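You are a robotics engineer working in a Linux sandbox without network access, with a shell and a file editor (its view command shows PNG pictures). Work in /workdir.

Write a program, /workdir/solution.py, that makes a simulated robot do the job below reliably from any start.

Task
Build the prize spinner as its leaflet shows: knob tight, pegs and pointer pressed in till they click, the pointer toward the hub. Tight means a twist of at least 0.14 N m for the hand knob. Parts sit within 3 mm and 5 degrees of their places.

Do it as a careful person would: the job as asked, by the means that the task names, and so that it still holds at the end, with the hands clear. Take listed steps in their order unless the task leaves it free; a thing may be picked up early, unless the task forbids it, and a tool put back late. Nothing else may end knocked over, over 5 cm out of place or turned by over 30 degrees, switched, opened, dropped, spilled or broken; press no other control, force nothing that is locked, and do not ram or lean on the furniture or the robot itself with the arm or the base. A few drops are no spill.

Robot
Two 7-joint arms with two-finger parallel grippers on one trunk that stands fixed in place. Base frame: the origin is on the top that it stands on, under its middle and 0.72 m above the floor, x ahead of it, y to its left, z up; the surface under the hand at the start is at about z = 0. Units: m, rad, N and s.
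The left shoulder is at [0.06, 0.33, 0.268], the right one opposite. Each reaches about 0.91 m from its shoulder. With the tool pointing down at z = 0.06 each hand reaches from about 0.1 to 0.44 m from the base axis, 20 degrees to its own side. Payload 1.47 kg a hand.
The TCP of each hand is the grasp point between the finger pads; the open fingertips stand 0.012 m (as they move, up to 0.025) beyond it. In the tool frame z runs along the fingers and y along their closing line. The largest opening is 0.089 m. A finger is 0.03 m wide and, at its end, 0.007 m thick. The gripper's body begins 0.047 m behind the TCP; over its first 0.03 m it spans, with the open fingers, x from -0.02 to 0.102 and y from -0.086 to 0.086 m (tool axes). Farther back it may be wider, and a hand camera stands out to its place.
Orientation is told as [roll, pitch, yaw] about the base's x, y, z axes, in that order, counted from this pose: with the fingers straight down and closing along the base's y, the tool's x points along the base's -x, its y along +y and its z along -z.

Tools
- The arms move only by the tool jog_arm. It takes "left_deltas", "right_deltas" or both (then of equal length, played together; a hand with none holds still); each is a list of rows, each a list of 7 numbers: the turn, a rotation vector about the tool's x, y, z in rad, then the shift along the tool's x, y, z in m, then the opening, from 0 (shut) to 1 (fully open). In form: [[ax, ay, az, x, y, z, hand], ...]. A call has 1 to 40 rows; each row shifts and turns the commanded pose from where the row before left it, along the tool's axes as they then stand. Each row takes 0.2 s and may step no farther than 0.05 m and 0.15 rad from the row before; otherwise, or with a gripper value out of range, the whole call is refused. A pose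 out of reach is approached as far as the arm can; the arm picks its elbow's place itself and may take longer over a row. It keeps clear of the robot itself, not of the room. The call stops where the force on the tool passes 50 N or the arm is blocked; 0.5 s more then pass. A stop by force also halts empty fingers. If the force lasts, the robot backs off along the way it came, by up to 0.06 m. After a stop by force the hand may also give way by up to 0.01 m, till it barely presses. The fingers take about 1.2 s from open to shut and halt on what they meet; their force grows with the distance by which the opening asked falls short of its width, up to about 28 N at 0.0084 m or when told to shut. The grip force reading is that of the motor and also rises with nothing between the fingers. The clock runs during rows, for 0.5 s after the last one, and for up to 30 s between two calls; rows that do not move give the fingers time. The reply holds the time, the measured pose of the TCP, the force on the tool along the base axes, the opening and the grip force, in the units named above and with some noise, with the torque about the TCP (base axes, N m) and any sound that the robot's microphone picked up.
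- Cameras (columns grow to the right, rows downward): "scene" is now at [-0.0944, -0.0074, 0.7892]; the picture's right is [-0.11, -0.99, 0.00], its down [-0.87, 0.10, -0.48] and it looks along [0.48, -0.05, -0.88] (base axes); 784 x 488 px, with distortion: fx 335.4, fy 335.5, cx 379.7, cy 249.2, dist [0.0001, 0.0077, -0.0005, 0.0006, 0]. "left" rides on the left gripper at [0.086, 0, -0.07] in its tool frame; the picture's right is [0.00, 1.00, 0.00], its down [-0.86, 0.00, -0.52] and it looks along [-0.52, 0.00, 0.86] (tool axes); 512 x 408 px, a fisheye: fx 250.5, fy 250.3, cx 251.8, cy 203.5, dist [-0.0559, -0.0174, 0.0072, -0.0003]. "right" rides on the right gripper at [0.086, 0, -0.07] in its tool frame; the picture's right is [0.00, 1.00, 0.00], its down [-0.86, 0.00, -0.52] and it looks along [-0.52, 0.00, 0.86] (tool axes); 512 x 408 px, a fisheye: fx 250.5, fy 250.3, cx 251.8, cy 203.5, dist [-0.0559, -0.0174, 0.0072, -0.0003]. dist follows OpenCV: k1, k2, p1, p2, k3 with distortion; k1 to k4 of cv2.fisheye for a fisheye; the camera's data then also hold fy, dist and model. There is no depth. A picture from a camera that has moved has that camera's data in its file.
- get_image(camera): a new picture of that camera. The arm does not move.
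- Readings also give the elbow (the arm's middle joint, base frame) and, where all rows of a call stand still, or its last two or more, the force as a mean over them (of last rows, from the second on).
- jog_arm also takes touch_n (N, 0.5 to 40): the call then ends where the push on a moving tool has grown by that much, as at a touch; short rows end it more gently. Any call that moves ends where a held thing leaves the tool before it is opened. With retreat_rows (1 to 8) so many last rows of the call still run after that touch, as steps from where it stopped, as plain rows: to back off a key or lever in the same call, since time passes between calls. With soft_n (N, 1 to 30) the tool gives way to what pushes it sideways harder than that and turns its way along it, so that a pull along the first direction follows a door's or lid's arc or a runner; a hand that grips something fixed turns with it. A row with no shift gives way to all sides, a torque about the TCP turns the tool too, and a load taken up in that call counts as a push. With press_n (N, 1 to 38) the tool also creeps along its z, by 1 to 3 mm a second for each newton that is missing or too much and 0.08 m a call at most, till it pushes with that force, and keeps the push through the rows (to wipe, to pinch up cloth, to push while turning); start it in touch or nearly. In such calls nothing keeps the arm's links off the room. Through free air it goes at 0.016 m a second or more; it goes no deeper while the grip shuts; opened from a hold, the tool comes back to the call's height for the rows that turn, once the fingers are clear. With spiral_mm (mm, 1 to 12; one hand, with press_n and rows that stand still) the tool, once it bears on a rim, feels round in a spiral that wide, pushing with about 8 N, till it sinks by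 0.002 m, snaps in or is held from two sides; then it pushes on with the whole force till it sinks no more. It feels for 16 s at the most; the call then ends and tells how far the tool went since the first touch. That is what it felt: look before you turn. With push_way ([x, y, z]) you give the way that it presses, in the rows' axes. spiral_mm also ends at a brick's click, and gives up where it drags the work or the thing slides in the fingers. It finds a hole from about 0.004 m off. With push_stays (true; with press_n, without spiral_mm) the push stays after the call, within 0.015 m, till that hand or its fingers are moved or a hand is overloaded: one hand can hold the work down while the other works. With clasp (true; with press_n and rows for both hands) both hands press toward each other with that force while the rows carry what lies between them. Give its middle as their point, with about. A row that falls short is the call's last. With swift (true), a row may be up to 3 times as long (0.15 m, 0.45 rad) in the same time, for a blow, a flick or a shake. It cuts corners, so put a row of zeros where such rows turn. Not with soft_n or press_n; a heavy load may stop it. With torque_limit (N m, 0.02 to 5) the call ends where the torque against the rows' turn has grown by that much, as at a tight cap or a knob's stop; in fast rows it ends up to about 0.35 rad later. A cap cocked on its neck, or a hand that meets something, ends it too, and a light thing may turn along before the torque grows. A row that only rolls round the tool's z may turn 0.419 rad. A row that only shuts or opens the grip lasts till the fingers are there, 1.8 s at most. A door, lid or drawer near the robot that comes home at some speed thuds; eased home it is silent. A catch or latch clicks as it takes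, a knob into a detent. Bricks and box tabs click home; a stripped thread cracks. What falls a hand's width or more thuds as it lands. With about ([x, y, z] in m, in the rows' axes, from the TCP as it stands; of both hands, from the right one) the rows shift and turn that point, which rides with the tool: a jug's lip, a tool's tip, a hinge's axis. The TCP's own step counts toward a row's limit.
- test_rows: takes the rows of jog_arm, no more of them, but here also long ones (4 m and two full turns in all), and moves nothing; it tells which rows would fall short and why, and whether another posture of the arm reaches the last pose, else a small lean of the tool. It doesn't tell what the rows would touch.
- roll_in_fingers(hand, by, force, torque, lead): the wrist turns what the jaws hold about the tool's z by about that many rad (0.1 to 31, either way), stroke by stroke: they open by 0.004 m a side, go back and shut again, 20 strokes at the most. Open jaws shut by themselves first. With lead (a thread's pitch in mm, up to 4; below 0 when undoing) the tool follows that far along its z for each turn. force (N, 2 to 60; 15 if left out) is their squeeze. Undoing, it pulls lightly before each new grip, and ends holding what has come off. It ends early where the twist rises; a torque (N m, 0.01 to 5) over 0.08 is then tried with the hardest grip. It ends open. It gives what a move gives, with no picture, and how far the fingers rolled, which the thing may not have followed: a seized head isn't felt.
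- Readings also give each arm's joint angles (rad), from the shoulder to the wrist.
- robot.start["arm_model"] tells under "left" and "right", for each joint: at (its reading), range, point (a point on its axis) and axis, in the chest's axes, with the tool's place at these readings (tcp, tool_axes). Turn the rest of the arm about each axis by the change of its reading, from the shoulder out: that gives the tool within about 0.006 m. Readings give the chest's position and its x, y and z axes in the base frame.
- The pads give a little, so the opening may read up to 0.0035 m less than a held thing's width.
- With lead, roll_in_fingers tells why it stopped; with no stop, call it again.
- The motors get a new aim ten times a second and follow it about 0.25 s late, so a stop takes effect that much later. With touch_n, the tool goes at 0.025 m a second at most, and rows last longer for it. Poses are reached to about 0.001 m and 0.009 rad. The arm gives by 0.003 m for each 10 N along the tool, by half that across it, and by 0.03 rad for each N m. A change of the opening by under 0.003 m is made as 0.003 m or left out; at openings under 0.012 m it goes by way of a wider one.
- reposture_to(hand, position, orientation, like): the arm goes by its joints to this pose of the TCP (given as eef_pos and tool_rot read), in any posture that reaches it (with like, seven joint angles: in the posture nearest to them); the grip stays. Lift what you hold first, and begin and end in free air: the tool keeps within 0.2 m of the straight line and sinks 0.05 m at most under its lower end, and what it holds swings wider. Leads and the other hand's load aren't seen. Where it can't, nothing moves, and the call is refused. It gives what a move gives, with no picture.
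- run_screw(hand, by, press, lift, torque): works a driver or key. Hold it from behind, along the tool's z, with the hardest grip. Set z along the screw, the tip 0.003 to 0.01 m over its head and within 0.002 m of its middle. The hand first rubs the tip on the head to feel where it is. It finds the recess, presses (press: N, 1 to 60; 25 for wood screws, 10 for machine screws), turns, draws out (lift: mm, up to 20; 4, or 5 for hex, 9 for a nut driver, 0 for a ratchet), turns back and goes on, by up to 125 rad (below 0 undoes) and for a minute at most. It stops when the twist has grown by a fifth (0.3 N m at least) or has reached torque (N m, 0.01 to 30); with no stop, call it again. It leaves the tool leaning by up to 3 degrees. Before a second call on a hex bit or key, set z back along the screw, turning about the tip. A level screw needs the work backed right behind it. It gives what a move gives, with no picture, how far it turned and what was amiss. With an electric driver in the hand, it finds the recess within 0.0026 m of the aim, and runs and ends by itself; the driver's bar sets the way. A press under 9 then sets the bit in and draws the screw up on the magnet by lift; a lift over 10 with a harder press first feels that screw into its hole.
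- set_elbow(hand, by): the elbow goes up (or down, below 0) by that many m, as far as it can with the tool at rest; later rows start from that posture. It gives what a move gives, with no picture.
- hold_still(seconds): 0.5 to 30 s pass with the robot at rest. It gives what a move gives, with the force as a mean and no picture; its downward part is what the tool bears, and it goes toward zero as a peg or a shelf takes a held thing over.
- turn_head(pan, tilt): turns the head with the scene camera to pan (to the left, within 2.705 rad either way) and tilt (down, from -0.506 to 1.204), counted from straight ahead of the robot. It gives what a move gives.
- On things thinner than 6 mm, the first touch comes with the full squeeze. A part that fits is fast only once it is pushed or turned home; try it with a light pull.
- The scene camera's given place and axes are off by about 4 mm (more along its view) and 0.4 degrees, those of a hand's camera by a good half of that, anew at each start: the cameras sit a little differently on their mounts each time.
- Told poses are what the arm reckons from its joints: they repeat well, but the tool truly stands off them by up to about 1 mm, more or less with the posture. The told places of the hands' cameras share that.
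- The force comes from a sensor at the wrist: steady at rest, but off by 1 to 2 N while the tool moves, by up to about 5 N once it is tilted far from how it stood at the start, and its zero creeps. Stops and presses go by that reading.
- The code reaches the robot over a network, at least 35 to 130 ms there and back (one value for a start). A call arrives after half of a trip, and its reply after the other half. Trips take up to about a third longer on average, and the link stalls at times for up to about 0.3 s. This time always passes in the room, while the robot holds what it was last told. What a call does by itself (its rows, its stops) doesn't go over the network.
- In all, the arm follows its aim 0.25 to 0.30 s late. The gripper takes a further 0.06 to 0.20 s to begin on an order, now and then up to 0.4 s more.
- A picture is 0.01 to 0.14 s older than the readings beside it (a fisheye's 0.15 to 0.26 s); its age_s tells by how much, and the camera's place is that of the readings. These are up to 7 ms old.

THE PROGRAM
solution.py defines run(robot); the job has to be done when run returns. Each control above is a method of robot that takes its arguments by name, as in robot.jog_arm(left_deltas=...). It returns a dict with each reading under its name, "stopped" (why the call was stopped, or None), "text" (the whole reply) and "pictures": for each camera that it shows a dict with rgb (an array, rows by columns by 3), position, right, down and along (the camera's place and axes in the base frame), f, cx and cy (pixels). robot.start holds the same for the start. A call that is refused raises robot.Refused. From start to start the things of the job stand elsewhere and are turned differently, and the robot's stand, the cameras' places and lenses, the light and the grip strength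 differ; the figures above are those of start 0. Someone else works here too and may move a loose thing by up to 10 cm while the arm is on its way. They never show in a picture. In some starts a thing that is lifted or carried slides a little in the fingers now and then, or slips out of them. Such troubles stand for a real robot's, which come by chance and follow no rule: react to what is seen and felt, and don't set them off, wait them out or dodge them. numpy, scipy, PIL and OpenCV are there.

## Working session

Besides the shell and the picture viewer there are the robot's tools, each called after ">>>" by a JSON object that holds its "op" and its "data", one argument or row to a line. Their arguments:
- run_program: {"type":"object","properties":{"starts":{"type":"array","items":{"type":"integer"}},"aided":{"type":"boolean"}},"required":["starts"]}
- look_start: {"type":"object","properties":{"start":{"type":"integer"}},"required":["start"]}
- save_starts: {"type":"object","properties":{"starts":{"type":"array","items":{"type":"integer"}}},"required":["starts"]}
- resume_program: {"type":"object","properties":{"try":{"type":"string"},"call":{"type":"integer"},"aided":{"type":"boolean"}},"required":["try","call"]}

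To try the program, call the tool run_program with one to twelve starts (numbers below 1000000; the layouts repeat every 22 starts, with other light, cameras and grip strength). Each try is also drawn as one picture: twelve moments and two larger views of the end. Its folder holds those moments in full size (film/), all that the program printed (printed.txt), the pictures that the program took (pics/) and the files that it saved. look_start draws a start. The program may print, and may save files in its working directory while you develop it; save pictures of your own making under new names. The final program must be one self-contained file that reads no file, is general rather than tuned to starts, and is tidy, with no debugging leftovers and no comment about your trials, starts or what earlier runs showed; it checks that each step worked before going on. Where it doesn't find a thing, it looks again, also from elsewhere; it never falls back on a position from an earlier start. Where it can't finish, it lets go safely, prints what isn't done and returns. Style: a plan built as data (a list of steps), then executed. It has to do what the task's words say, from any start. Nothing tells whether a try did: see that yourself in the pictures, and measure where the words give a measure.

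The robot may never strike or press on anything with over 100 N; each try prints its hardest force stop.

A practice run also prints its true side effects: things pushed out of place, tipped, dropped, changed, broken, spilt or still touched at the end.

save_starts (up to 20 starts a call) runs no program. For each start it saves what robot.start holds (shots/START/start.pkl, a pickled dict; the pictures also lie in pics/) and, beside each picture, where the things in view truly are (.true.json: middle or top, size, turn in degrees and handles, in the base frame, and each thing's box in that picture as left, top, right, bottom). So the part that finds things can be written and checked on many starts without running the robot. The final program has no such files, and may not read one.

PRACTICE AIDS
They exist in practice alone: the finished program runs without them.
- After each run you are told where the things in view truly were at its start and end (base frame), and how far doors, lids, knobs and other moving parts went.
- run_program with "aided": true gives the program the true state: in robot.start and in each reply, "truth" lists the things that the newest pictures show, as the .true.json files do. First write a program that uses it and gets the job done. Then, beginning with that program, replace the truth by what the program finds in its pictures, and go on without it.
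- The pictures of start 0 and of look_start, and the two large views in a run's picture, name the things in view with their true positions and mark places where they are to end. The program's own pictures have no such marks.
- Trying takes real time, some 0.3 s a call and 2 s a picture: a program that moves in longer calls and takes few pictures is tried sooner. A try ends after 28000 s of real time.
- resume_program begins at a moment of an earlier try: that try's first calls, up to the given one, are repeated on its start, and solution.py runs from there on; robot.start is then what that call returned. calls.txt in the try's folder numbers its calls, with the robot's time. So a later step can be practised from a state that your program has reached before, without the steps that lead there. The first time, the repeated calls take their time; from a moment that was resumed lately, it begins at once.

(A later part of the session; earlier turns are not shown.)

```bash
cd /workdir && cat src/c_kit.py src/d_hands.py
```

```text
# ------------------------------------------------------------------- the kit

# Heights that things stand at.  RACK is the bottom of the rack's holes.
TABLE, BOARD, RACK, RAILS, RACK_TOP, DECK = 0.0, 0.012, 0.014, 0.020, 0.022, 0.036
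FLOORS = (BOARD, RACK_TOP, TABLE)

SLIDE = [5 * MM, 5 * MM, 0, 0, 0, 0]
SLIDE_AND_TURN = [5 * MM, 5 * MM, 0, 0, 0, 0.1]
ON_BOARD = [5 * MM, 5 * MM, 1 * MM, 0.003, 0.003, 0.1]
FREE = [10 * MM] * 3 + [0.05] * 3


@dataclass(eq=False)
class Part:
    """A piece of the kit.  Its origin lies on its axis, at its lower end."""
    name: str
    shape: Shape
    face: Prism             # the solid whose top face is searched for
    swatches: tuple         # (points, colour range) pairs that tell it from other things
    rests: tuple            # heights at which it may stand, the usual one first
    clarity: float          # the least support for a sighting
    height: float
    width: float = 0.0      # between the pads
    grip_height: float = 0.0    # of the fingertips over its lower end
    bored: bool = False
    turns: tuple = (0.0,)   # the turns that are searched
    cell: float = 1 * MM        # the step of the search

    @property
    def eye(self):
        """The middle of the face that is searched for."""
        return UP * self.face.top[0, 2]

    @property
    def small(self):
        return self.cell <= MM

    @property
    def round(self):
        return len(self.turns) == 1 and self.small


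def swatch(corners, z, brightness, red, blue):
    """A colour relative to the board: ranges of brightness, log red/green and log blue/green."""
    return trace(corners, z, 100)[:, :3], np.array([brightness, red, blue])


def ring(name, radius, height, grip_height, rests, *colour):
    body = Prism(circle(radius), 0, height)
    shape = Shape([body], [trace(circle(4.1, 12), height)])
    face = swatch(circle(0.7 * radius, 12), height, *colour)
    return Part(name, shape, body, (face,), rests, 0.65, height * MM, 2 * radius * MM, grip_height * MM, bored=True)


SECTOR = math.pi / 4
HOLES = np.array([0.080 * heading((k + 0.5) * SECTOR) + 0.009 * UP for k in range(8)])
SOCKET = np.array([0.113, 0.0, 0.0])
LYING = Pose(np.array([-19, 0, 5.8]) * MM, turn(Y * math.pi / 2))     # a peg on its side, with its head along x


def make_wheel():
    disc, hub = Prism(circle(95, 72), 0, 9, 8), Prism(circle(17.8), 9, 26.6)
    marks = [trace(circle(4.25, 12), 26.6)]
    for hole in HOLES[:, :2] / MM:
        marks.append(trace(circle(3.5, 10, hole), 9))
        marks += [trace(np.outer(span, unit(hole)), 9, 4, False) for span in ((42, 74), (86, 92))]
    teal, red = ((0.4, 1.2), (-1.5, -0.45), (0.1, 0.7)), ((0.35, 1.2), (0.35, 1.3), (-0.1, 0.6))
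    spots = np.array([heading(a)[:2] * r for a in (-0.25, 0.25, math.pi - 0.25, math.pi + 0.25) for r in (62, 88)])
    swatches = tuple((np.c_[points, np.full(len(points), 9)] * MM, np.array(colour))
                     for points, colour in ((spots, teal), (spots[:, ::-1], red)))
    return Part("wheel", Shape([hub], marks, [disc]), disc, swatches, (BOARD,), 0.65, 0.0266, 0.035, 0.012, cell=2.5 * MM)


def make_plinth():
    slab = Prism(rectangle(-90, 140, -90, 90), -22, 0, 8)
    shape = Shape([slab, Prism(circle(3.85, 12), 0, 54.8)], [trace(rectangle(107.7, 118.3, -5.3, 5.3), 0, 1.5)])
    wood = swatch(circle(70, 12, (25, 0)), 0, (0.25, 0.8), (-0.15, 0.3), (0.05, 0.45))
    return Part("plinth", shape, slab, (wood,), (DECK,), 0.62, 0.062, turns=np.radians(np.arange(-88, 90, 2)), cell=2.5 * MM)


def make_pointer():
    corners = np.array([[-24.6, 0], [-4.2, -10.9], [11.8, -7.9], [11.8, 7.9], [-4.2, 10.9]])
    head = Prism(corners, 52.5, 64, 2)
    shape = Shape([head, Prism(rectangle(-7.8, 7.8, -7.8, 7.8), 12.5, 52.5), Prism(rectangle(-5, 5, -5, 5), 0, 12.5, 2)])
    red = swatch(0.5 * corners, 64, (0.25, 1.1), (0.45, 1.8), (0, 0.6))
    return Part("pointer", shape, head, (red,), (RACK, *FLOORS), 0.6, 0.064, 0.022, 0.0465, turns=np.radians(np.arange(-180, 180, 10)))


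def make_peg():
    body = Prism(circle(5.8), 8, 27.4, 1.5, domed=True)
    wood = swatch(circle(2.5, 6), 28.5, (0.12, 0.95), (-0.2, 0.5), (-0.3, 0.45))
    return Part("peg", Shape([body, Prism(circle(3.1, 16), 0, 8, 1.5)]), body, (wood,), (RACK, *FLOORS), 0.88, 0.0274, 0.0116, 0.013, cell=0.7 * MM)


def make_toppled_peg():
    shape = Laid(Shape([Prism(circle(5.8, 16), 8, 29.8, 1.5), Prism(circle(3.1, 12), 0, 8, 1.5)]), LYING)
    outline = Prism(rectangle(-11, 11, -5.8, 5.8), 0, 5.8, 1.5)
    wood = swatch(rectangle(-6, 6, -2, 2), 8, (0.08, 0.55), (-0.1, 0.5), (-0.1, 0.45))
    return Part("toppled peg", shape, outline, (wood,), FLOORS, 0.55, 0.0116, 0.0116, turns=np.radians(np.arange(0, 180, 12)))


def make_knob():
    body = Prism(circle(15.2), 10.6, 20.5)
    grey = [swatch(circle(r, 12), 20.5, (0.1, 0.75), (-0.35, 0.05), (0.15, 0.55)) for r in (2, 10)]
    return Part("knob", Shape([body], plain=[Prism(circle(8.5), 0, 10.6)]), body, tuple(grey), FLOORS, 0.6, 0.0205, 0.031, 0.009)


PLINTH, WHEEL, POINTER, PEG, KNOB = make_plinth(), make_wheel(), make_pointer(), make_peg(), make_knob()
COLLAR = ring("collar", 14.9, 14, 5, FLOORS, (1.0, 2.4), (-0.35, 0), (0.15, 0.55))
BEARING = ring("bearing", 11.6, 9, 2, FLOORS, (0.55, 2.2), (-0.35, 0), (0.15, 0.55))
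WASHER = ring("washer", 12.7, 4, 0, (RAILS, BOARD, TABLE), (0.25, 1.7), (-0.35, 0.35), (-1.5, 0.1))
TOPPLED = make_toppled_peg()
RACK_SHAPE = Shape([Prism(circle(40), -20, 6.5)])


# ------------------------------------------------------------------- finding

def colours(view, points):
    """Brightness, log red/green and log blue/green at the points, relative to the board."""
    rgb = (view.sample(view.project(points)[None])[0].clip(0) + 2) / view.board_colour
    return np.c_[rgb.mean(1), np.log(rgb[:, [0, 2]] / rgb[:, [1]])]


def has_colours(view, part, pose, blinds=()):
    for points, limits in part.swatches:
        points = pose.place(points)
        points = points[view.shows(points, blinds)]
        if len(points) < 2:
            return False
        seen = colours(view, points)
        if np.mean(((seen >= limits[:, 0]) & (seen <= limits[:, 1])).all(1)) < 0.7:
            return False
    if part.bored:
        bore = colours(view, pose.place(trace(circle(1.5, 4), part.face.top[0, 2] / MM)[:, :3]))
        return bore[:, 0].min() < 0.55 * np.percentile(seen[:, 0], 20) or np.median(bore[:, 2]) > seen[:, 2].max() + 0.3
    return True


def outline_places(view, part, rest, middle, reach, count):
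    """Poses within reach of middle at which the picture's edges best follow the part's top face."""
    outline = part.face.top
    margin = math.ceil(np.linalg.norm(outline[:, :2], axis=1).max() / part.cell) + 1
    half = math.ceil(reach / part.cell) + margin
    offsets = np.arange(-half, half + 1) * part.cell
    grid = np.dstack([*np.meshgrid(middle[0] + offsets, middle[1] + offsets), np.full([len(offsets)] * 2, rest)])
    lifted = grid + UP * outline[0, 2]
    plan = cv2.GaussianBlur(view.sample(view.project(lifted)), (0, 0), 0.8)
    slope = cv2.Sobel(plan, cv2.CV_32F, 1, 0, scale=1 / 8) + 1j * cv2.Sobel(plan, cv2.CV_32F, 0, 1, scale=1 / 8)
    floor = (2 + 0.02 * plan.mean(2)) ** 2
    grain = view.frames(lifted) * (slope ** 2).sum(2) / ((abs(slope) ** 2).sum(2) + floor)
    grain = np.dstack([grain.real, grain.imag]).astype(np.float32)
    scores = []
    for angle in part.turns:
        points, along = outline[:, :3] @ turn(UP * angle).T, outline[:, 3:] @ turn(UP * angle).T
        across = -(along[:, 0] + 1j * along[:, 1]) ** 2
        stencil = np.zeros((2 * margin + 1, 2 * margin + 1, 2), np.float32)
        columns, rows = (np.round(points[:, :2] / part.cell).astype(int) + margin).T
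        np.add.at(stencil, (rows, columns), np.c_[across.real, across.imag] / len(points))
        scores.append(cv2.matchTemplate(grain, stencil, cv2.TM_CCORR))
    best, which = np.max(scores, axis=0), np.argmax(scores, axis=0)
    rows, columns = np.nonzero((best == cv2.dilate(best, np.ones((7, 7)))) & (best > 0.15))
    return [Pose(grid[rows[i] + margin, columns[i] + margin], turn(UP * part.turns[which[rows[i], columns[i]]]))
            for i in np.argsort(-best[rows, columns])[:count]]


def stand(pose):
    """The rack that hides the foot of a part standing in it."""
    return [(RACK_SHAPE, pose)] if abs(pose.at[2] - RACK) < MM else []


def settle_wheel(view, guess, spread, blinds=()):
    """Fits the wheel in the turn, nearest to that of guess, at which its colours come right."""
    best = clearest(fit([view], WHEEL.shape, guess.nudged(np.r_[0, 0, 0, UP * angle]), spread, 5, blinds)
                    for angle in np.radians([0, -15, 15, -7, 7, 22]))
    for sectors in (0, 1, -1, 2):
        pose = best.pose.nudged(np.r_[0, 0, 0, UP * sectors * SECTOR])
        if has_colours(view, WHEEL, pose, blinds):
            return Sighting(pose, best.support, best.count)
    return Sighting(guess, 0.0, 0)


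def stands_out(view, pose):
    """The share of a toppled peg's surroundings that differ more from its body than its spigot does."""
    outline = np.array([[-21, 5], [-13, 5], [-13, 8], [13, 8]])
    around = trace(np.r_[outline, outline[::-1] * [1, -1]], 5.8, 2)[:, :3]
    eye = pose.inverse().place(view.camera.at)
    around = around[~TOPPLED.shape.hides(around + 0.03 * unit(around - eye), eye, 1 * MM)]
    spigot = trace(rectangle(-17.5, -14.5, -1, 1), 5.8)[:, :3]
    body = np.median(colours(view, pose.place(TOPPLED.swatches[0][0])), axis=0)

    def difference(points):
        seen = colours(view, pose.place(points))
        return abs(np.log(seen[:, 0] / body[0])) + 2 * abs(seen[:, 1:] - body[1:]).sum(1)

    return np.mean(difference(around) > max(0.45, np.median(difference(spigot)) + 0.1))


def settle_toppled(view, guess, blinds):
    """Fits a toppled peg either way round."""
    sightings = [fit([view], TOPPLED.shape, guess.spun(angle) @ Pose(X * along * MM), SLIDE_AND_TURN, 3, blinds)
                 for angle in (0, math.pi) for along in (-3, 0, 4)]
    for sighting in sightings:
        sighting.support *= stands_out(view, sighting.pose) ** 2
    return clearest(sightings)


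def find(view, part, middle, reach, blinds, rests, possible=bool):
    """The poses of all such parts that stand within reach of middle, the clearest first."""
    clarity = part.clarity - (0.05 if part is TOPPLED else 0.15) * (reach < 0.03)
    spread = SLIDE if part.round else SLIDE_AND_TURN if part.small else ON_BOARD

    def merit(sighting):
        return sighting.support + 0.12 * (abs(sighting.pose.at[2] - part.rests[0]) < MM)

    def direction(sighting):
        return unit(sighting.pose.place(part.eye) - view.camera.at)

    found = []
    for rest in rests:
        for pose in filter(possible, outline_places(view, part, rest, middle, reach, 80 if part.small else 4)):
            if part is WHEEL:
                found.append(settle_wheel(view, pose, spread, blinds))
            elif not has_colours(view, part, pose, blinds):
                continue
            elif part is TOPPLED:
                found.append(settle_toppled(view, pose, blinds))
            else:
                found += [fit([view], part.shape, pose, spread, pixels, [*blinds, *stand(pose)]) for pixels in (3, 5)]
    distinct = []
    for sighting in sorted(found, key=merit, reverse=True):
        if (sighting.support > clarity and sighting.count >= 15 and has_colours(view, part, sighting.pose, blinds)
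                and all(np.linalg.norm(direction(sighting) - direction(other)) > 0.05 for other in distinct)):
            distinct.append(sighting)
    if distinct: print("    found", part.name, [(*np.round(s.pose.at / MM, 1).tolist(), round(float(s.support), 2)) for s in distinct])  #dbg
    return [sighting.pose for sighting in distinct]


# --------------------------------------------------------------------- hands

FULL_WIDTH = 0.0888
FINGER_WIDTH = 0.03
FINGERTIP = 0.0247      # how far the fingertips stand beyond the TCP
CLEAR_HEIGHT = 0.135    # all that stands on the board is lower than this
SIDEWAYS_GIVE = 0.3     # a loaded arm yields outward by this share of what it yields upward


@dataclass
class Load:
    part: Part
    hold: Pose          # the part in the tool's axes
    home: Pose          # where the part stood


class Hand:
    """One arm.  It keeps track of the pose that was commanded, as rows build on that."""

    def __init__(self, robot, side):
        self.robot, self.side = robot, side
        self.sign = 1 if side == "left" else -1
        self.shoulder = np.array([0.06, 0.33 * self.sign, 0.268])
        self.mount = np.zeros(6)
        self.camera_places = []     # the tool in the camera's axes, as told with each picture
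        self.middles = []           # where the camera saw the middle between the fingers
        self.load = None
        self.lost_at = None         # where its load slipped out
        self.clicked = False
        self.read(robot.start)
        self.tare()
        self.opening = self.width
        self.aim = self.tool

    def read(self, reply):
        side = self.side
        rotation = Rotation.from_euler("xyz", reply[side + "_tool_rot"]).as_matrix()
        self.tool = Pose(np.array(reply[side + "_eef_pos"]), rotation @ TOOL_DOWN)
        self.force = np.array(reply[side + "_ft_force"])
        self.torque = np.array(reply[side + "_wrist_torque"])
        self.width = reply[side + "_width"]
        self.squeeze = reply[side + "_grip_force"]
        self.joints = reply[side + "_joint angles"]
        self.stopped = reply["stopped"]
        self.clicked |= any(line.startswith("heard:") and ("snap" in line or "click" in line)
                            for line in reply["text"].splitlines())

    def tare(self):
        """From now on pressure and clicked tell what is new."""
        self.idle, self.clicked = self.force[2], False

    @property
    def pressure(self):
        """How hard the hand pushes down."""
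        return self.force[2] - self.idle

    @property
    def carried(self):
        """Where the held part is."""
        return self.tool @ self.load.hold

    def holding_at(self, pose):
        """The tool's pose that puts the held part at pose."""
        return pose @ self.load.hold.inverse()

    def shown_load(self, view):
        """The held part, if any, as something in the view's way."""
        return [(self.load.part.shape, view.tool @ self.load.hold)] if self.load else []

    def outward(self, point):
        return bearing(point - self.shoulder)

    def twist(self, pose, near=math.pi):
        """How far the wrist is wound at this pose; it reaches from about 0.3 to 5.9."""
        return near + wrap(tool_yaw(pose) - self.outward(pose.at) - near)

    def path(self, goal, step):
        """Poses on a straight line to goal, turning the way that the wrist can go."""
        start = self.aim
        twist_from = self.twist(start, math.pi + self.sign * self.joints[6])
        small = np.linalg.norm(turn_vector(start.axes.T @ goal.axes)) < 0.2
        twist_to = self.twist(goal, twist_from if small else math.pi)
        lean_from, lean_to = (turn_vector(swing(-UP, pose.axes[:, 2])) for pose in (start, goal))
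        count = max(1, math.ceil(np.linalg.norm(goal.at - start.at) / step))
        while True:
            poses = []
            for share in np.linspace(0, 1, count + 1):
                at = start.at + share * (goal.at - start.at)
                yaw = self.outward(at) + twist_from + share * (twist_to - twist_from)
                poses.append(Pose(at, turn(lean_from + share * (lean_to - lean_from)) @ downward(yaw)))
            if all(np.linalg.norm(turn_vector(a.axes.T @ b.axes)) < 0.145 for a, b in zip(poses, poses[1:])):
                return poses[1:]
            count += 1

    def jog(self, poses, **options):
        """Runs through the poses, one a row."""
        rows, before = [], self.aim
        for pose in poses:
            step = before.inverse() @ pose
            rows.append([*map(float, np.r_[turn_vector(step.axes), step.at]), min(1.0, self.opening / FULL_WIDTH)])
            before = pose
        for first in range(0, len(rows), 40):
            self.read(self.robot.jog_arm(**{self.side + "_deltas": rows[first:first + 40]}, **options))
            if self.stopped:
                break
        self.aim = self.tool if self.stopped or "press_n" in options else poses[-1]
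        if self.load and self.opening == 0 and self.width < self.load.part.width / 2:
            part, self.load, self.lost_at = self.load.part, None, self.tool.at
            raise Trouble(f"the {part.name} slipped out of the fingers")

    def move(self, goal, step=0.04):
        """Goes to goal through free air and makes sure that it got there."""
        for _ in range(3):
            self.jog(self.path(goal, step))
            if self.stopped:
                raise Trouble(f"the {self.side} arm was stopped: {self.stopped}")
            error = self.tool.at - goal.at
            error_turn = turn_vector(self.tool.axes @ goal.axes.T)
            if np.linalg.norm(error) < 1.8 * MM and np.linalg.norm(error_turn) < 0.015:
                self.aim = Pose(goal.at + 0.25 * error, turn(0.25 * error_turn) @ goal.axes)
                return
            print("   resync", self.side, error / MM, error_turn)  #dbg
            self.aim = self.tool
            if np.linalg.norm(error) > 5 * MM:
                self.ease()
                break
        raise Trouble(f"the {self.side} hand cannot reach {np.round(goal.at, 3)}")

    def feel_to(self, goal, newtons):
        """Goes slowly toward goal; tells whether it got there without meeting that force."""
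        self.jog(self.path(goal, 0.004), touch_n=newtons)
        return not self.stopped

    def rise(self):
        """Goes straight up until the fingers and their load clear everything."""
        lowest = min(self.aim.at[2] - FINGERTIP, self.carried.at[2] if self.load else math.inf)
        if lowest < CLEAR_HEIGHT - 0.005:
            self.move(self.aim.shifted(UP * (CLEAR_HEIGHT - lowest)), 0.025)

    def travel(self, goal, opening=None):
        """Goes up, across and down to goal."""
        turning = np.linalg.norm(turn_vector(self.aim.axes.T @ goal.axes)) > 0.3
        if turning or np.linalg.norm(level(goal.at - self.aim.at)) > 0.012:
            self.rise()
            self.opening = self.opening if opening is None else opening
            hang = max(FINGERTIP, self.tool.at[2] - self.carried.at[2] if self.load else 0)
            if goal.at[2] < CLEAR_HEIGHT + hang - 0.005:
                self.move(Pose(level(goal.at) + UP * (CLEAR_HEIGHT + hang), goal.axes))
        self.opening = self.opening if opening is None else opening
        self.move(goal, 0.03)

    def tap_in(self, mouth, depth):
        """Finds the close fit that the held part enters at mouth by light taps around it; tells whether it is in."""
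        self.move(self.holding_at(mouth.shifted(UP * 2 * MM)), 0.01)
        self.tare()
        middle = self.aim.shifted(0.5 * level(mouth.at - self.carried.at))
        sink, taps, lift = 3 * MM, 0, []
        while taps < 36:
            spot = middle.shifted(sunflower(taps) - UP * sink)
            self.jog([spot.shifted(UP * height * MM) for height in lift] + [spot])
            print("     tap", taps, np.round((self.carried.at - mouth.at) / MM, 1), round(self.pressure, 1))  #dbg
            if self.pressure > 1.5:
                sink, taps, lift = sink - MM * (self.pressure > 5), taps + 1, [4, 4, 2]
            elif mouth.at[2] - self.carried.at[2] < depth:
                sink, lift = sink + 1.2 * MM, []
            else:
                return True
        self.ease(5 * MM)
        return False

    def push(self, anchor, line, step):
        """Presses down step by step, keeping the tool's point anchor on the plumb line through line.

        Yields that point's height after each step.
        """
        stiff = 0.0
        while True:
            before = self.tool.place(anchor)
            astray = level(line - before)
            astray[abs(astray) < 0.5 * MM] = 0
            give = SIDEWAYS_GIVE * stiff * step * heading(self.outward(line))
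            self.jog([self.aim.shifted(0.6 * astray - give - UP * step)])
            if self.stopped:
                raise Trouble(f"the {self.side} arm was stopped: {self.stopped}")
            height = self.tool.place(anchor)[2]
            stiff = np.clip(1 - (before[2] - height) / step, 0, 1) * (self.pressure > 1.5)
            print("     push z %.2f F %.1f side %s f %s" % (height / MM, self.pressure, np.round((self.tool.place(anchor) - line)[:2] / MM, 2), self.force[:2]))  #dbg
            yield height

    def wring(self):
        """Twists the held part to and fro about its upright axis, which eases a tight fit."""
        axis = Pose(self.carried.at)
        arm = axis.inverse() @ self.aim
        self.jog([axis.spun(angle) @ arm for angle in (0.08, 0.14, 0.04, -0.08, -0.14, -0.04, 0)])
        print("     push z %.2f F %.1f side [0 0] f [0 0]" % (self.carried.at[2] / MM, self.pressure))  #dbg

    def tug(self, height):
        """Lifts the held part by up to height, but stops if it is held fast; tells whether it is."""
        self.ease()
        start = self.aim
        for share in np.linspace(0, 1, round(height / (1.4 * MM)) + 1)[1:]:
            self.jog([start.shifted(UP * height * share)])
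            print("     tug %.1f %.1f" % ((self.tool.at[2] - start.at[2]) / MM, self.pressure))  #dbg
            if self.pressure < -2:
                self.jog(self.path(start, 3 * MM))
                return True
        return False

    def ease(self, up=0.0):
        """Takes the load off the arm by asking for the pose that it has."""
        self.jog([self.tool.shifted(UP * up * share) for share in ((0.2, 0.5, 1) if up else (0,))])

    def grip(self, opening):
        self.opening = opening
        self.jog([self.aim])

    def release(self, margin=0.012):
        part, self.load = self.load.part, None
        self.grip(max(part.width, self.width) + margin)

    def roll(self, **options):
        self.read(self.robot.roll_in_fingers(hand=self.side, **options))
        self.aim, self.opening = self.tool, self.width

    def look(self):
        """A picture at rest.  The camera's pose is told more finely than the tool's, so the view goes by that."""
        time.sleep(0.45)
        picture = self.robot.get_image(camera=self.side)["pictures"][self.side]
        camera = told_pose(picture)
        self.camera_places.append(camera.inverse() @ self.tool)
        tool = Pose(np.mean([place.at for place in self.camera_places], axis=0),
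                    Rotation.from_matrix([place.axes for place in self.camera_places]).mean().as_matrix())
        view = View(picture, camera @ tool, self.mount)
        middle = finger_middle(view, self.width) if self.load else None
        if middle is not None:
            self.middles.append(middle)
        view.blinds.append((finger_shape(self.width), view.tool))
        return view
```

```bash
cd /workdir && sed -n 1,380p src/e_work.py
```

```text
# ------------------------------------------------------------------ the work

SEATS = {"collar": 0.0, "bearing": 0.014, "wheel": 0.023, "washer": 0.050, "knob": 0.055}    # over the deck
AXLE_SHOULDER, AXLE_TIP = 0.0548, 0.062
AXLE = Shape([Prism(circle(3.85, 16), 0, 54.8, 1.5)])
LEAN = 0.2              # lets a hand work close to its shoulder
STATION = -1.5 * SECTOR     # where on the wheel, seen from the axle, the pegs are pressed in
ROCKING = 0.04          # the wheel tips by this angle under a peg that is pressed in
NUDGE = [1 * MM, 1 * MM, 0, 0, 0, 0]
TURNING = [0, 0, 0, 0, 0, 0.05]
SPINNING = [3 * MM, 3 * MM, 0.1 * MM, 0.002, 0.002, 0.1]
HOLE = Shape([], [trace(circle(3.5, 24), 0)])
SOCKET_RIM = Shape([], [PLINTH.shape.marks])
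TENON = Shape([Prism(rectangle(-5, 5, -5, 5), 0, 12.5, 1.5), Prism(rectangle(-7.8, 7.8, -7.8, 7.8), 12.5, 30, 2)],
              plain=POINTER.shape.solids[:2])
PEG_LENGTH, PEG_DEPTH, TENON_DEPTH = 0.030, 0.008, 0.012
FAR_LIMIT = 0.52        # the hands stay short of this, as the leaflets lean back from here
PEG_TILT = 0.26         # a tilted peg dips into its hole from farther off
RIM_DEPTH = 3.0 * MM    # how far the rocking wheel's rim sinks under a peg
HOLDING = 0.36          # a peg stays put in the fingers up to this share of their squeeze
RECLINE = 1.05          # the lean at which a toppled peg is taken to be stood up
TIGHT = 0.18            # N m, with a margin over what is asked


class Workshop:
    """What is known about the kit, and the skills that build it."""

    def __init__(self, robot):
        self.hands = {side: Hand(robot, side) for side in ("left", "right")}
        self.plinth = None
        self.wheel = None           # its pose, once it is on the axle
        self.stack = []             # the parts on the axle
        self.pegged = set()         # the holes that hold a peg
        self.proud = None           # the hole whose peg has not clicked yet
        self.pointer = None         # its pose, once it is in the socket
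        self.sighted = {}           # where loose parts were last seen
        self.height_error = 0.0     # by how much the wheel seems too high
        self.peg_offsets = []       # how far beside its hole's seen place each peg went in
        self.failed_grasps = 0
        self.bench = None           # a free place on the board
        self.slid = np.zeros(3)     # how far the spinner has been slid out of the way

    # ---- looking

    def seat(self, part):
        return self.plinth.shifted(UP * SEATS[part.name])

    def peg_seat(self, hole):
        return self.wheel @ Pose(HOLES[hole] - UP * PEG_DEPTH)

    def built(self):
        """The shapes and poses of what has been fitted so far."""
        return ([(part.shape, self.wheel if part is WHEEL else self.seat(part)) for part in self.stack]
                + [(PEG.shape, self.peg_seat(hole)) for hole in self.pegged])

    def tops(self):
        """The heights of the spinner's faces that a loose part may have come to rest on."""
        return [self.plinth.at[2]] + ([self.wheel.place(WHEEL.eye)[2]] if self.wheel else [])

    def bears(self, pose):
        """Whether a part at pose would stand on what is below it."""
        x, y, _ = self.plinth.inverse().place(pose.at)
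        if self.wheel and math.hypot(x, y) < 0.095:
            free = all(np.linalg.norm(level(pose.at - self.peg_seat(hole).at)) > PEG.width for hole in self.pegged)
            return free and abs(pose.at[2] - self.tops()[1]) < 3 * MM
        if -0.09 < x < 0.14 and abs(y) < 0.09:
            return abs(pose.at[2] - self.tops()[0]) < 3 * MM
        return pose.at[2] < RACK_TOP + 3 * MM and pose.at[0] < FAR_LIMIT

    def rests(self, part):
        return [*part.rests, *self.tops()] if part.small else part.rests

    def loose(self, view, part, middle, reach, rests=None):
        """The poses of the loose parts of this kind within reach of middle."""
        return find(view, part, middle, reach, self.built(), rests or self.rests(part), self.bears if part.small else bool)

    def lookout(self, hand, target, twist, height=0.2, lean=None):
        """A pose from which the hand's camera looks down on target."""
        yaw = hand.outward(target) + twist
        at = level(target) + 0.03 * heading(yaw) + UP * height
        at[0] = np.clip(at[0], 0.27, FAR_LIMIT - 0.12)
        cramped = np.linalg.norm(level(at - hand.shoulder)) < 0.24
        return Pose(at, downward(yaw, LEAN * cramped * math.cos(twist) if lean is None else lean))

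    def overlook(self, hand):
        """Goes to where the hand's camera sees the whole spinner."""
        hand.travel(self.lookout(hand, self.plinth.at, 0.7, 0.21), None if hand.load else FULL_WIDTH)

    def search(self, hand, part, around):
        """Looks for a loose part, first near around and then from other places."""
        for dx, dy, twist in ((0, 0, 0.6), (0, 0.1, 0.6), (0, -0.1, 0.6), (-0.05, 0, 1.5), (0.08, 0, 1.5),
                              (0, -0.2 * hand.sign, 2.4)):
            hand.travel(self.lookout(hand, around + [dx, dy, 0], twist), FULL_WIDTH)
            view = hand.look()
            found = self.loose(view, part, view.camera.at, 0.22)
            if found:
                self.sighted[part.name] = sorted(found, key=lambda pose: abs(pose.at[2] - RACK) < MM)
                return
        raise Trouble(f"the {part.name} is nowhere to be seen")

    def calibrate(self, hand, wheel):
        """Learns how the hand's camera sits, from four views of the wheel."""
        views = []
        for twist, lean in ((0.7, 0.3), (0.7, -0.2), (2.0, 0.0), (1.35, 0.0)):
            hand.travel(self.lookout(hand, wheel.at, twist, max(0.165, wheel.at[2] + 0.12), lean), FULL_WIDTH)
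            views.append(hand.look())
        mount, wheel, miss = calibrate(views, WHEEL.shape, wheel)
        print("  calibrate", hand.side, mount[:3] / MM, np.degrees(mount[3:]), wheel.at / MM, np.degrees(wheel.tilt), miss)  #dbg
        if miss > 0.35 or np.linalg.norm(mount[:3]) > 0.01:
            raise Trouble("the views of the wheel do not agree")
        hand.mount = mount
        return wheel

    def follow(self, hand, view):
        """Updates where the spinner stands from a view; tells by how much it had moved."""
        before, held = self.plinth, hand.shown_load(view)
        if self.wheel:
            blinds = held + [item for item in self.built() if item[0] is not WHEEL.shape]
            sighting = clearest(fit([view], WHEEL.shape, self.wheel.spun(angle), SPINNING, 5, blinds)
                                for angle in (0, -0.04, 0.04))
            if sighting.support < 0.7:
                sighting = settle_wheel(view, self.wheel, SPINNING, blinds)
            found = [sighting.pose] if sighting.support > 0.6 else find(view, WHEEL, before.at, 0.13, held, [self.wheel.at[2]])
            if not found:
                raise Trouble("the wheel is not to be seen on the axle")
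            self.wheel = Pose(level(found[0].at) + UP * self.wheel.at[2]).spun(found[0].yaw)
            self.plinth = Pose(level(self.wheel.at) + UP * before.at[2], before.axes)
        else:
            sighting = fit([view], PLINTH.shape, before, ON_BOARD, 5, held + self.built())
            found = [sighting.pose] if sighting.support > 0.55 else find(view, PLINTH, before.at, 0.13, held, [DECK])
            if not found:
                raise Trouble("the plinth is not to be seen")
            self.plinth = Pose(found[0].at).spun(found[0].yaw)
            self.plinth = fit([view], AXLE, self.plinth, [0.5 * MM, 0.5 * MM, 0, 0, 0, 0], 2, held + self.built()).pose
        print("   follow", found[0].at / MM, "yaw %.2f tilt %.2f sup %.2f" % (np.degrees(found[0].yaw), np.degrees(found[0].tilt), sighting.support), sighting.count)  #dbg
        return np.linalg.norm(level(self.plinth.at - before.at))

    def survey(self, hand):
        """Sees afresh where the spinner stands and which holes hold a peg; gives the view."""
        self.overlook(hand)
        view = hand.look()
        self.follow(hand, view)
        if self.wheel:
            held = hand.shown_load(view)
            self.plinth = clearest(fit([view], PLINTH.shape, self.plinth.spun(angle), TURNING, 5, held + self.built())
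                                   for angle in np.radians(np.arange(-45, 46, 3))).pose
            blinds = held + self.built()[:len(self.stack)]
            for hole in range(len(HOLES)):
                empty = fit([view], HOLE, Pose(self.wheel.place(HOLES[hole])), NUDGE, 2, blinds).support
                taken = fit([view], PEG.shape, self.peg_seat(hole), NUDGE, 2, blinds).support
                print("   survey", hole, hole in self.pegged, "%.2f %.2f" % (empty, taken))  #dbg
                if empty > 0.85 and taken < 0.5:
                    self.pegged.discard(hole)
                elif taken > 0.85 and empty < 0.7:
                    self.pegged.add(hole)
            self.proud = self.proud if self.proud in self.pegged else None
            print("   plinth yaw %.2f" % np.degrees(self.plinth.yaw))  #dbg
        return view

    def check_hold(self, hand, view, lifted=True):
        """Updates how the held part sits in the fingers."""
        part, hold = hand.load.part, hand.load.hold
        before = view.tool @ hold.shifted(Y * (np.median(hand.middles or [0.0]) - hold.at[1]))
        spread = np.array([2 * MM, 0, 0, 0, 0.02 * part.round, 0])
        if part is WHEEL:
            spread = np.array([2 * MM, 2 * MM, 0, 0.01, 0.01, 0.03])
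        sighting = clearest(fit([view], part.shape, before, spread, reach) for reach in (3, 8))
        # A part that has slid down in the fingers shows as if it had come toward the camera.
        toward_camera = (sighting.pose.place(part.eye) - before.place(part.eye)) @ view.tool.axes[:, 0]
        if lifted and (toward_camera > 1.3 * MM or sighting.support < 0.5):
            print("   slid?", toward_camera / MM, sighting.support)  #dbg
            spread[[0, 2]] = 0.3 * MM, 5 * MM
            slid = clearest(fit([view], part.shape, before.shifted(UP * -drop * MM), spread, 5) for drop in (2, 5, 8))
            sighting = slid if slid.support > sighting.support - 0.1 else sighting
        change = before.inverse() @ sighting.pose  #dbg
        print("   hold", part.name, (sighting.pose.at - before.at) @ view.tool.axes / MM, np.degrees(turn_vector(change.axes)), "sup %.2f" % sighting.support, sighting.count, "tw %.2f" % (toward_camera / MM))  #dbg
        if sighting.support < 0.4:
            raise Trouble(f"the {part.name} does not sit right in the fingers")
        hand.load.hold = view.tool.inverse() @ sighting.pose

    # ---- picking up and putting back

    def grasps(self, hand, part, pose):
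        """The tool's poses and openings for taking the part at pose, the handiest first."""
        yaws = hand.outward(pose.at) + np.arange(0.6, 3.7, 0.35).reshape(3, 3).T.ravel()
        lean = LEAN * (part is PEG or np.linalg.norm(level(pose.at - hand.shoulder)) < 0.23)
        if part is POINTER:
            yaws, lean = [pose.yaw + math.pi], 0.0
        elif part is WASHER and abs(pose.at[2] - RAILS) < 3 * MM:
            yaws, lean = [self.plinth.yaw + math.pi, *yaws], 0.0
        height = max(part.grip_height, 1 * MM + FINGER_WIDTH / 2 * math.sin(lean)) + 5 * MM
        for aside, margin in ((0, 0.026), (0, 0.01), (0.007, 0.01), (-0.007, 0.01)):
            for yaw in yaws:
                axes = downward(yaw, lean)
                at = UP * height - axes[:, 2] * (FINGERTIP - 5 * MM) + aside * heading(yaw)
                yield Pose(pose.at + at, axes), part.width + margin

    def toppled_grasps(self, hand, pose):
        """A toppled peg is taken across its body or by its ends; on the bench, from behind its head."""
        if np.linalg.norm(pose.at - self.bench.at) < 0.025 and abs(wrap(pose.yaw - self.bench.yaw)) < 0.3:
            corner = Pose(pose.at + UP * MM, downward(pose.yaw, RECLINE))
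            yield corner @ Pose(np.array([FINGER_WIDTH / 2, 0, -FINGERTIP])), 0.028
        for quarters, aside, opening in ((0, 0, 0.028), (0, 0.007, 0.022), (0, -0.007, 0.022), (1, 0.011, 0.05), (1, -0.011, 0.05)):
            for yaw in pose.yaw + np.array([quarters, quarters + 2]) * math.pi / 2:
                if abs(wrap(yaw - hand.outward(pose.at))) > 0.5:
                    yield Pose(pose.at + UP * (FINGERTIP + MM) + aside * heading(yaw), downward(yaw)), opening

    def choose_grasp(self, hand, part, pose, obstacles):
        """The handiest grasp that the hand comes down to freely, if any; after a failed grasp, the next one."""
        def is_free(tool, opening):
            points = tool.place(hand_points(opening))
            return (points @ [1, 0, -0.25]).max() < FAR_LIMIT and not any(
                shape.hides(place.inverse().place(points), place.inverse().place(pose.at + UP * 10), 2 * MM).any()
                for shape, place in obstacles)

        grasps = self.toppled_grasps(hand, pose) if part is TOPPLED else self.grasps(hand, part, pose)
        free = [grasp for grasp in grasps if is_free(*grasp)]
        print("   grasp: %d free" % len(free), self.failed_grasps)  #dbg
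        return free[self.failed_grasps % len(free)] if free else None

    def hover(self, hand, part, pose, neighbours):
        """Goes over the part with a grasp that is free, and gives that; else it tries to make room."""
        choice = self.choose_grasp(hand, part, pose, [(PLINTH.shape, self.plinth), *self.built(), *neighbours])
        if choice:
            grasp, opening = choice
            hand.travel(grasp.shifted(UP * (part.height - part.grip_height + 0.02)), opening)
            return grasp
        beside = self.wheel and self.plinth.inverse().place(pose.at)[1] < -0.09
        if beside and not self.slid.any() and self.choose_grasp(hand, part, pose, neighbours):
            self.slide_spinner(hand, 0.06 * self.plinth.axes[:, 1])
        return None

    def approach(self, hand, part, pose):
        """Measures a sighted part from two sides, and stops over it; gives its pose and the grasp, if it is there."""
        hand.travel(self.lookout(hand, pose.at, 1.5, 0.18), part.width + 0.026)
        far = hand.look()
        first = self.loose(far, part, pose.at, 0.025)
        if not first:
            return None
        pose = first[0]
        neighbours = [(kind.shape, other) for kind in (PEG, POINTER, KNOB) for other in self.loose(far, kind, pose.at, 0.07)
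                      if np.linalg.norm(level(other.at - pose.at)) > (0.02 if part is TOPPLED else 0.01)]
        if not self.hover(hand, part, pose, neighbours):
            return None
        near = hand.look()
        second = self.loose(near, part, pose.at, 0.02)
        if second and part.small:
            foot = crossing([far, near], [pose.place(part.eye), second[0].place(part.eye)]) - part.eye
            print("   foot", foot / MM)  #dbg
            misses = abs(np.array(self.rests(part)) + self.height_error - foot[2])
            misses[0] -= 2 * MM
            second = self.loose(near, part, foot, 0.008, [self.rests(part)[misses.argmin()]])
        if not second:
            return None
        pose = Pose(second[0].at).spun(second[0].yaw)
        grasp = self.hover(hand, part, pose, neighbours)
        return grasp and (pose.shifted(UP * self.height_error * (pose.at[2] < self.tops()[0] - MM)), grasp)

    def take(self, hand, part, pose, grasp):
        """Goes down to the grasp and lifts the part; tells whether the hand has it."""
        opening = hand.opening
        if hand.feel_to(grasp, 6) or hand.tool.at[2] < grasp.at[2] + 1.5 * MM:
            hand.tare()
            hand.grip(0.0)
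            print("  gripped", hand.width, (hand.tool.at - grasp.at) / MM)  #dbg
            widths = (part.width, PEG_LENGTH) if part is TOPPLED else (part.width,)
            if any(-0.004 < hand.width - width < 0.0025 for width in widths):
                view = hand.look()
                pose = pose.spun(wrap(tool_yaw(view.tool) - pose.yaw) * part.round)
                hold = view.tool.inverse() @ pose
                hand.load, hand.lost_at = Load(part, hold.shifted(-Y * hold.at[1]), pose), None
                print("   centred by", hold.at[1] / MM)  #dbg
                if part not in (PEG, TOPPLED, POINTER):
                    self.check_hold(hand, view, lifted=False)
                # What seems to lie about, or to stand on the wheel, may be something fixed.
                if (part is TOPPLED or pose.at[2] > self.tops()[0] + 0.01) and hand.tug(5 * MM):
                    hand.release()
                    self.survey(hand)
        if not hand.load:
            hand.grip(opening)
        hand.rise()
        return bool(hand.load)

    def pick(self, hand, part):
        """Takes up a loose part, unless the hand holds it already."""
        if hand.load:
            return
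        around = np.array([0.32, 0.28 * hand.sign, 0.0]) if hand.lost_at is None else hand.lost_at
        hand.lost_at = around
        for _ in range(6):
            if not self.sighted.get(part.name):
                self.search(hand, part, around)
            pose = self.sighted[part.name].pop(0)
            found = self.approach(hand, part, pose)
            if found and self.take(hand, part, *found):
                self.failed_grasps = 0
                return
            self.failed_grasps += bool(found)
            around = pose.at
        raise Trouble(f"the {part.name} could not be picked up")

    def put_back(self, hand):
        """Sets down what the hand holds at its home, and clears the hand away."""
        if hand.load:
            home = hand.load.home
            hand.travel(hand.holding_at(home.shifted(UP * 0.02)))
            if hand.load.part.rests[0] == RACK and abs(home.at[2] - self.height_error - RACK) < MM:
                hand.tap_in(home.shifted(UP * (RACK_TOP - RACK)), 3 * MM)
            hand.feel_to(hand.aim.shifted(UP * (home.at[2] - hand.carried.at[2] - 2 * MM)), 2.5)
            print("   put back", (hand.carried.at - home.at) / MM, hand.stopped)  #dbg
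            hand.release(0.006)
        hand.rise()

    def slide_spinner(self, hand, by):
        """Slides the whole spinner over the board, holding it by the wheel's hub."""
        self.survey(hand)
        hub = Pose(self.wheel.at + UP * (WHEEL.grip_height + 2 * MM + FINGERTIP), downward(self.plinth.yaw + 2.4))
        hand.travel(hub.shifted(UP * 0.04), WHEEL.width + 0.02)
        if not hand.feel_to(hub, 5):
            raise Trouble("the fingers met the knob")
        hand.grip(0.0)
        free = hand.feel_to(hub.shifted(by), 25)
        print("  slide", free, (hand.tool.at - hub.at) / MM, hand.force, hand.width)  #dbg
        hand.ease()
        hand.grip(WHEEL.width + 0.02)
        moved = level(hand.tool.at - hub.at)
        self.wheel, self.plinth, self.slid = self.wheel.shifted(moved), self.plinth.shifted(moved), self.slid + moved
        self.survey(hand)

    def stand_up(self, hand):
        """Lays a toppled peg on the bench, takes it there from behind its head, and turns it upright."""
        for _ in range(4):
            self.pick(hand, TOPPLED)
            reclined = hand.load.hold.tilt < math.pi - RECLINE / 2
            turned = self.bench.spun(math.pi)
            home = self.bench if 0.6 < hand.twist(hand.holding_at(self.bench)) < 5.6 else turned
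            hand.load.home = (turned @ LYING.inverse() if reclined else home).shifted(UP * self.height_error)
            self.put_back(hand)
            hand.lost_at = self.bench.at
            if reclined:
                self.sighted[PEG.name] = [self.bench]
                return
            self.sighted[TOPPLED.name] = [self.bench]
        raise Trouble("the peg does not stay as it is laid")

    def pick_peg(self, hand):
        """Takes up a peg.  When one was lost it may have toppled, and is stood up first."""
        unsure = hand.load.part is TOPPLED if hand.load else hand.lost_at is not None
        if unsure and not attempt("look for a toppled peg", Workshop.stand_up, self, hand):
            self.put_back(hand)
            self.recover(hand)
        self.pick(hand, PEG)

    def park(self, hand):
        hand.travel(self.lookout(hand, np.array([0.3, 0.28 * hand.sign, 0.0]), 0.7, 0.22))

    # ---- the steps

    def prepare_left(self, hand):
        self.search(hand, WHEEL, np.array([0.35, 0.25, 0.0]))
        self.sighted["wheel"] = [Pose(level(self.calibrate(hand, self.sighted["wheel"][0]).at) + UP * BOARD)]

    def find_plinth(self, hand):
        self.plinth = None
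        self.search(hand, PLINTH, np.array([0.31, -0.04, 0.0]))
        self.plinth = self.sighted["plinth"][0]

    def prepare_right(self, hand):
        self.park(self.hands["left"])
        wheel = self.calibrate(hand, self.wheel)
        self.wheel = Pose(wheel.at).spun(wheel.yaw)
        self.plinth = Pose(wheel.at - UP * SEATS["wheel"], self.plinth.axes)
        self.height_error = self.plinth.at[2] - DECK

    def over_axle(self, hand, height):
        """The held part's pose on the axle's line, at that height over the deck."""
        upright = Pose(self.plinth.at + UP * height)
        if hand.load.part is WHEEL:
```

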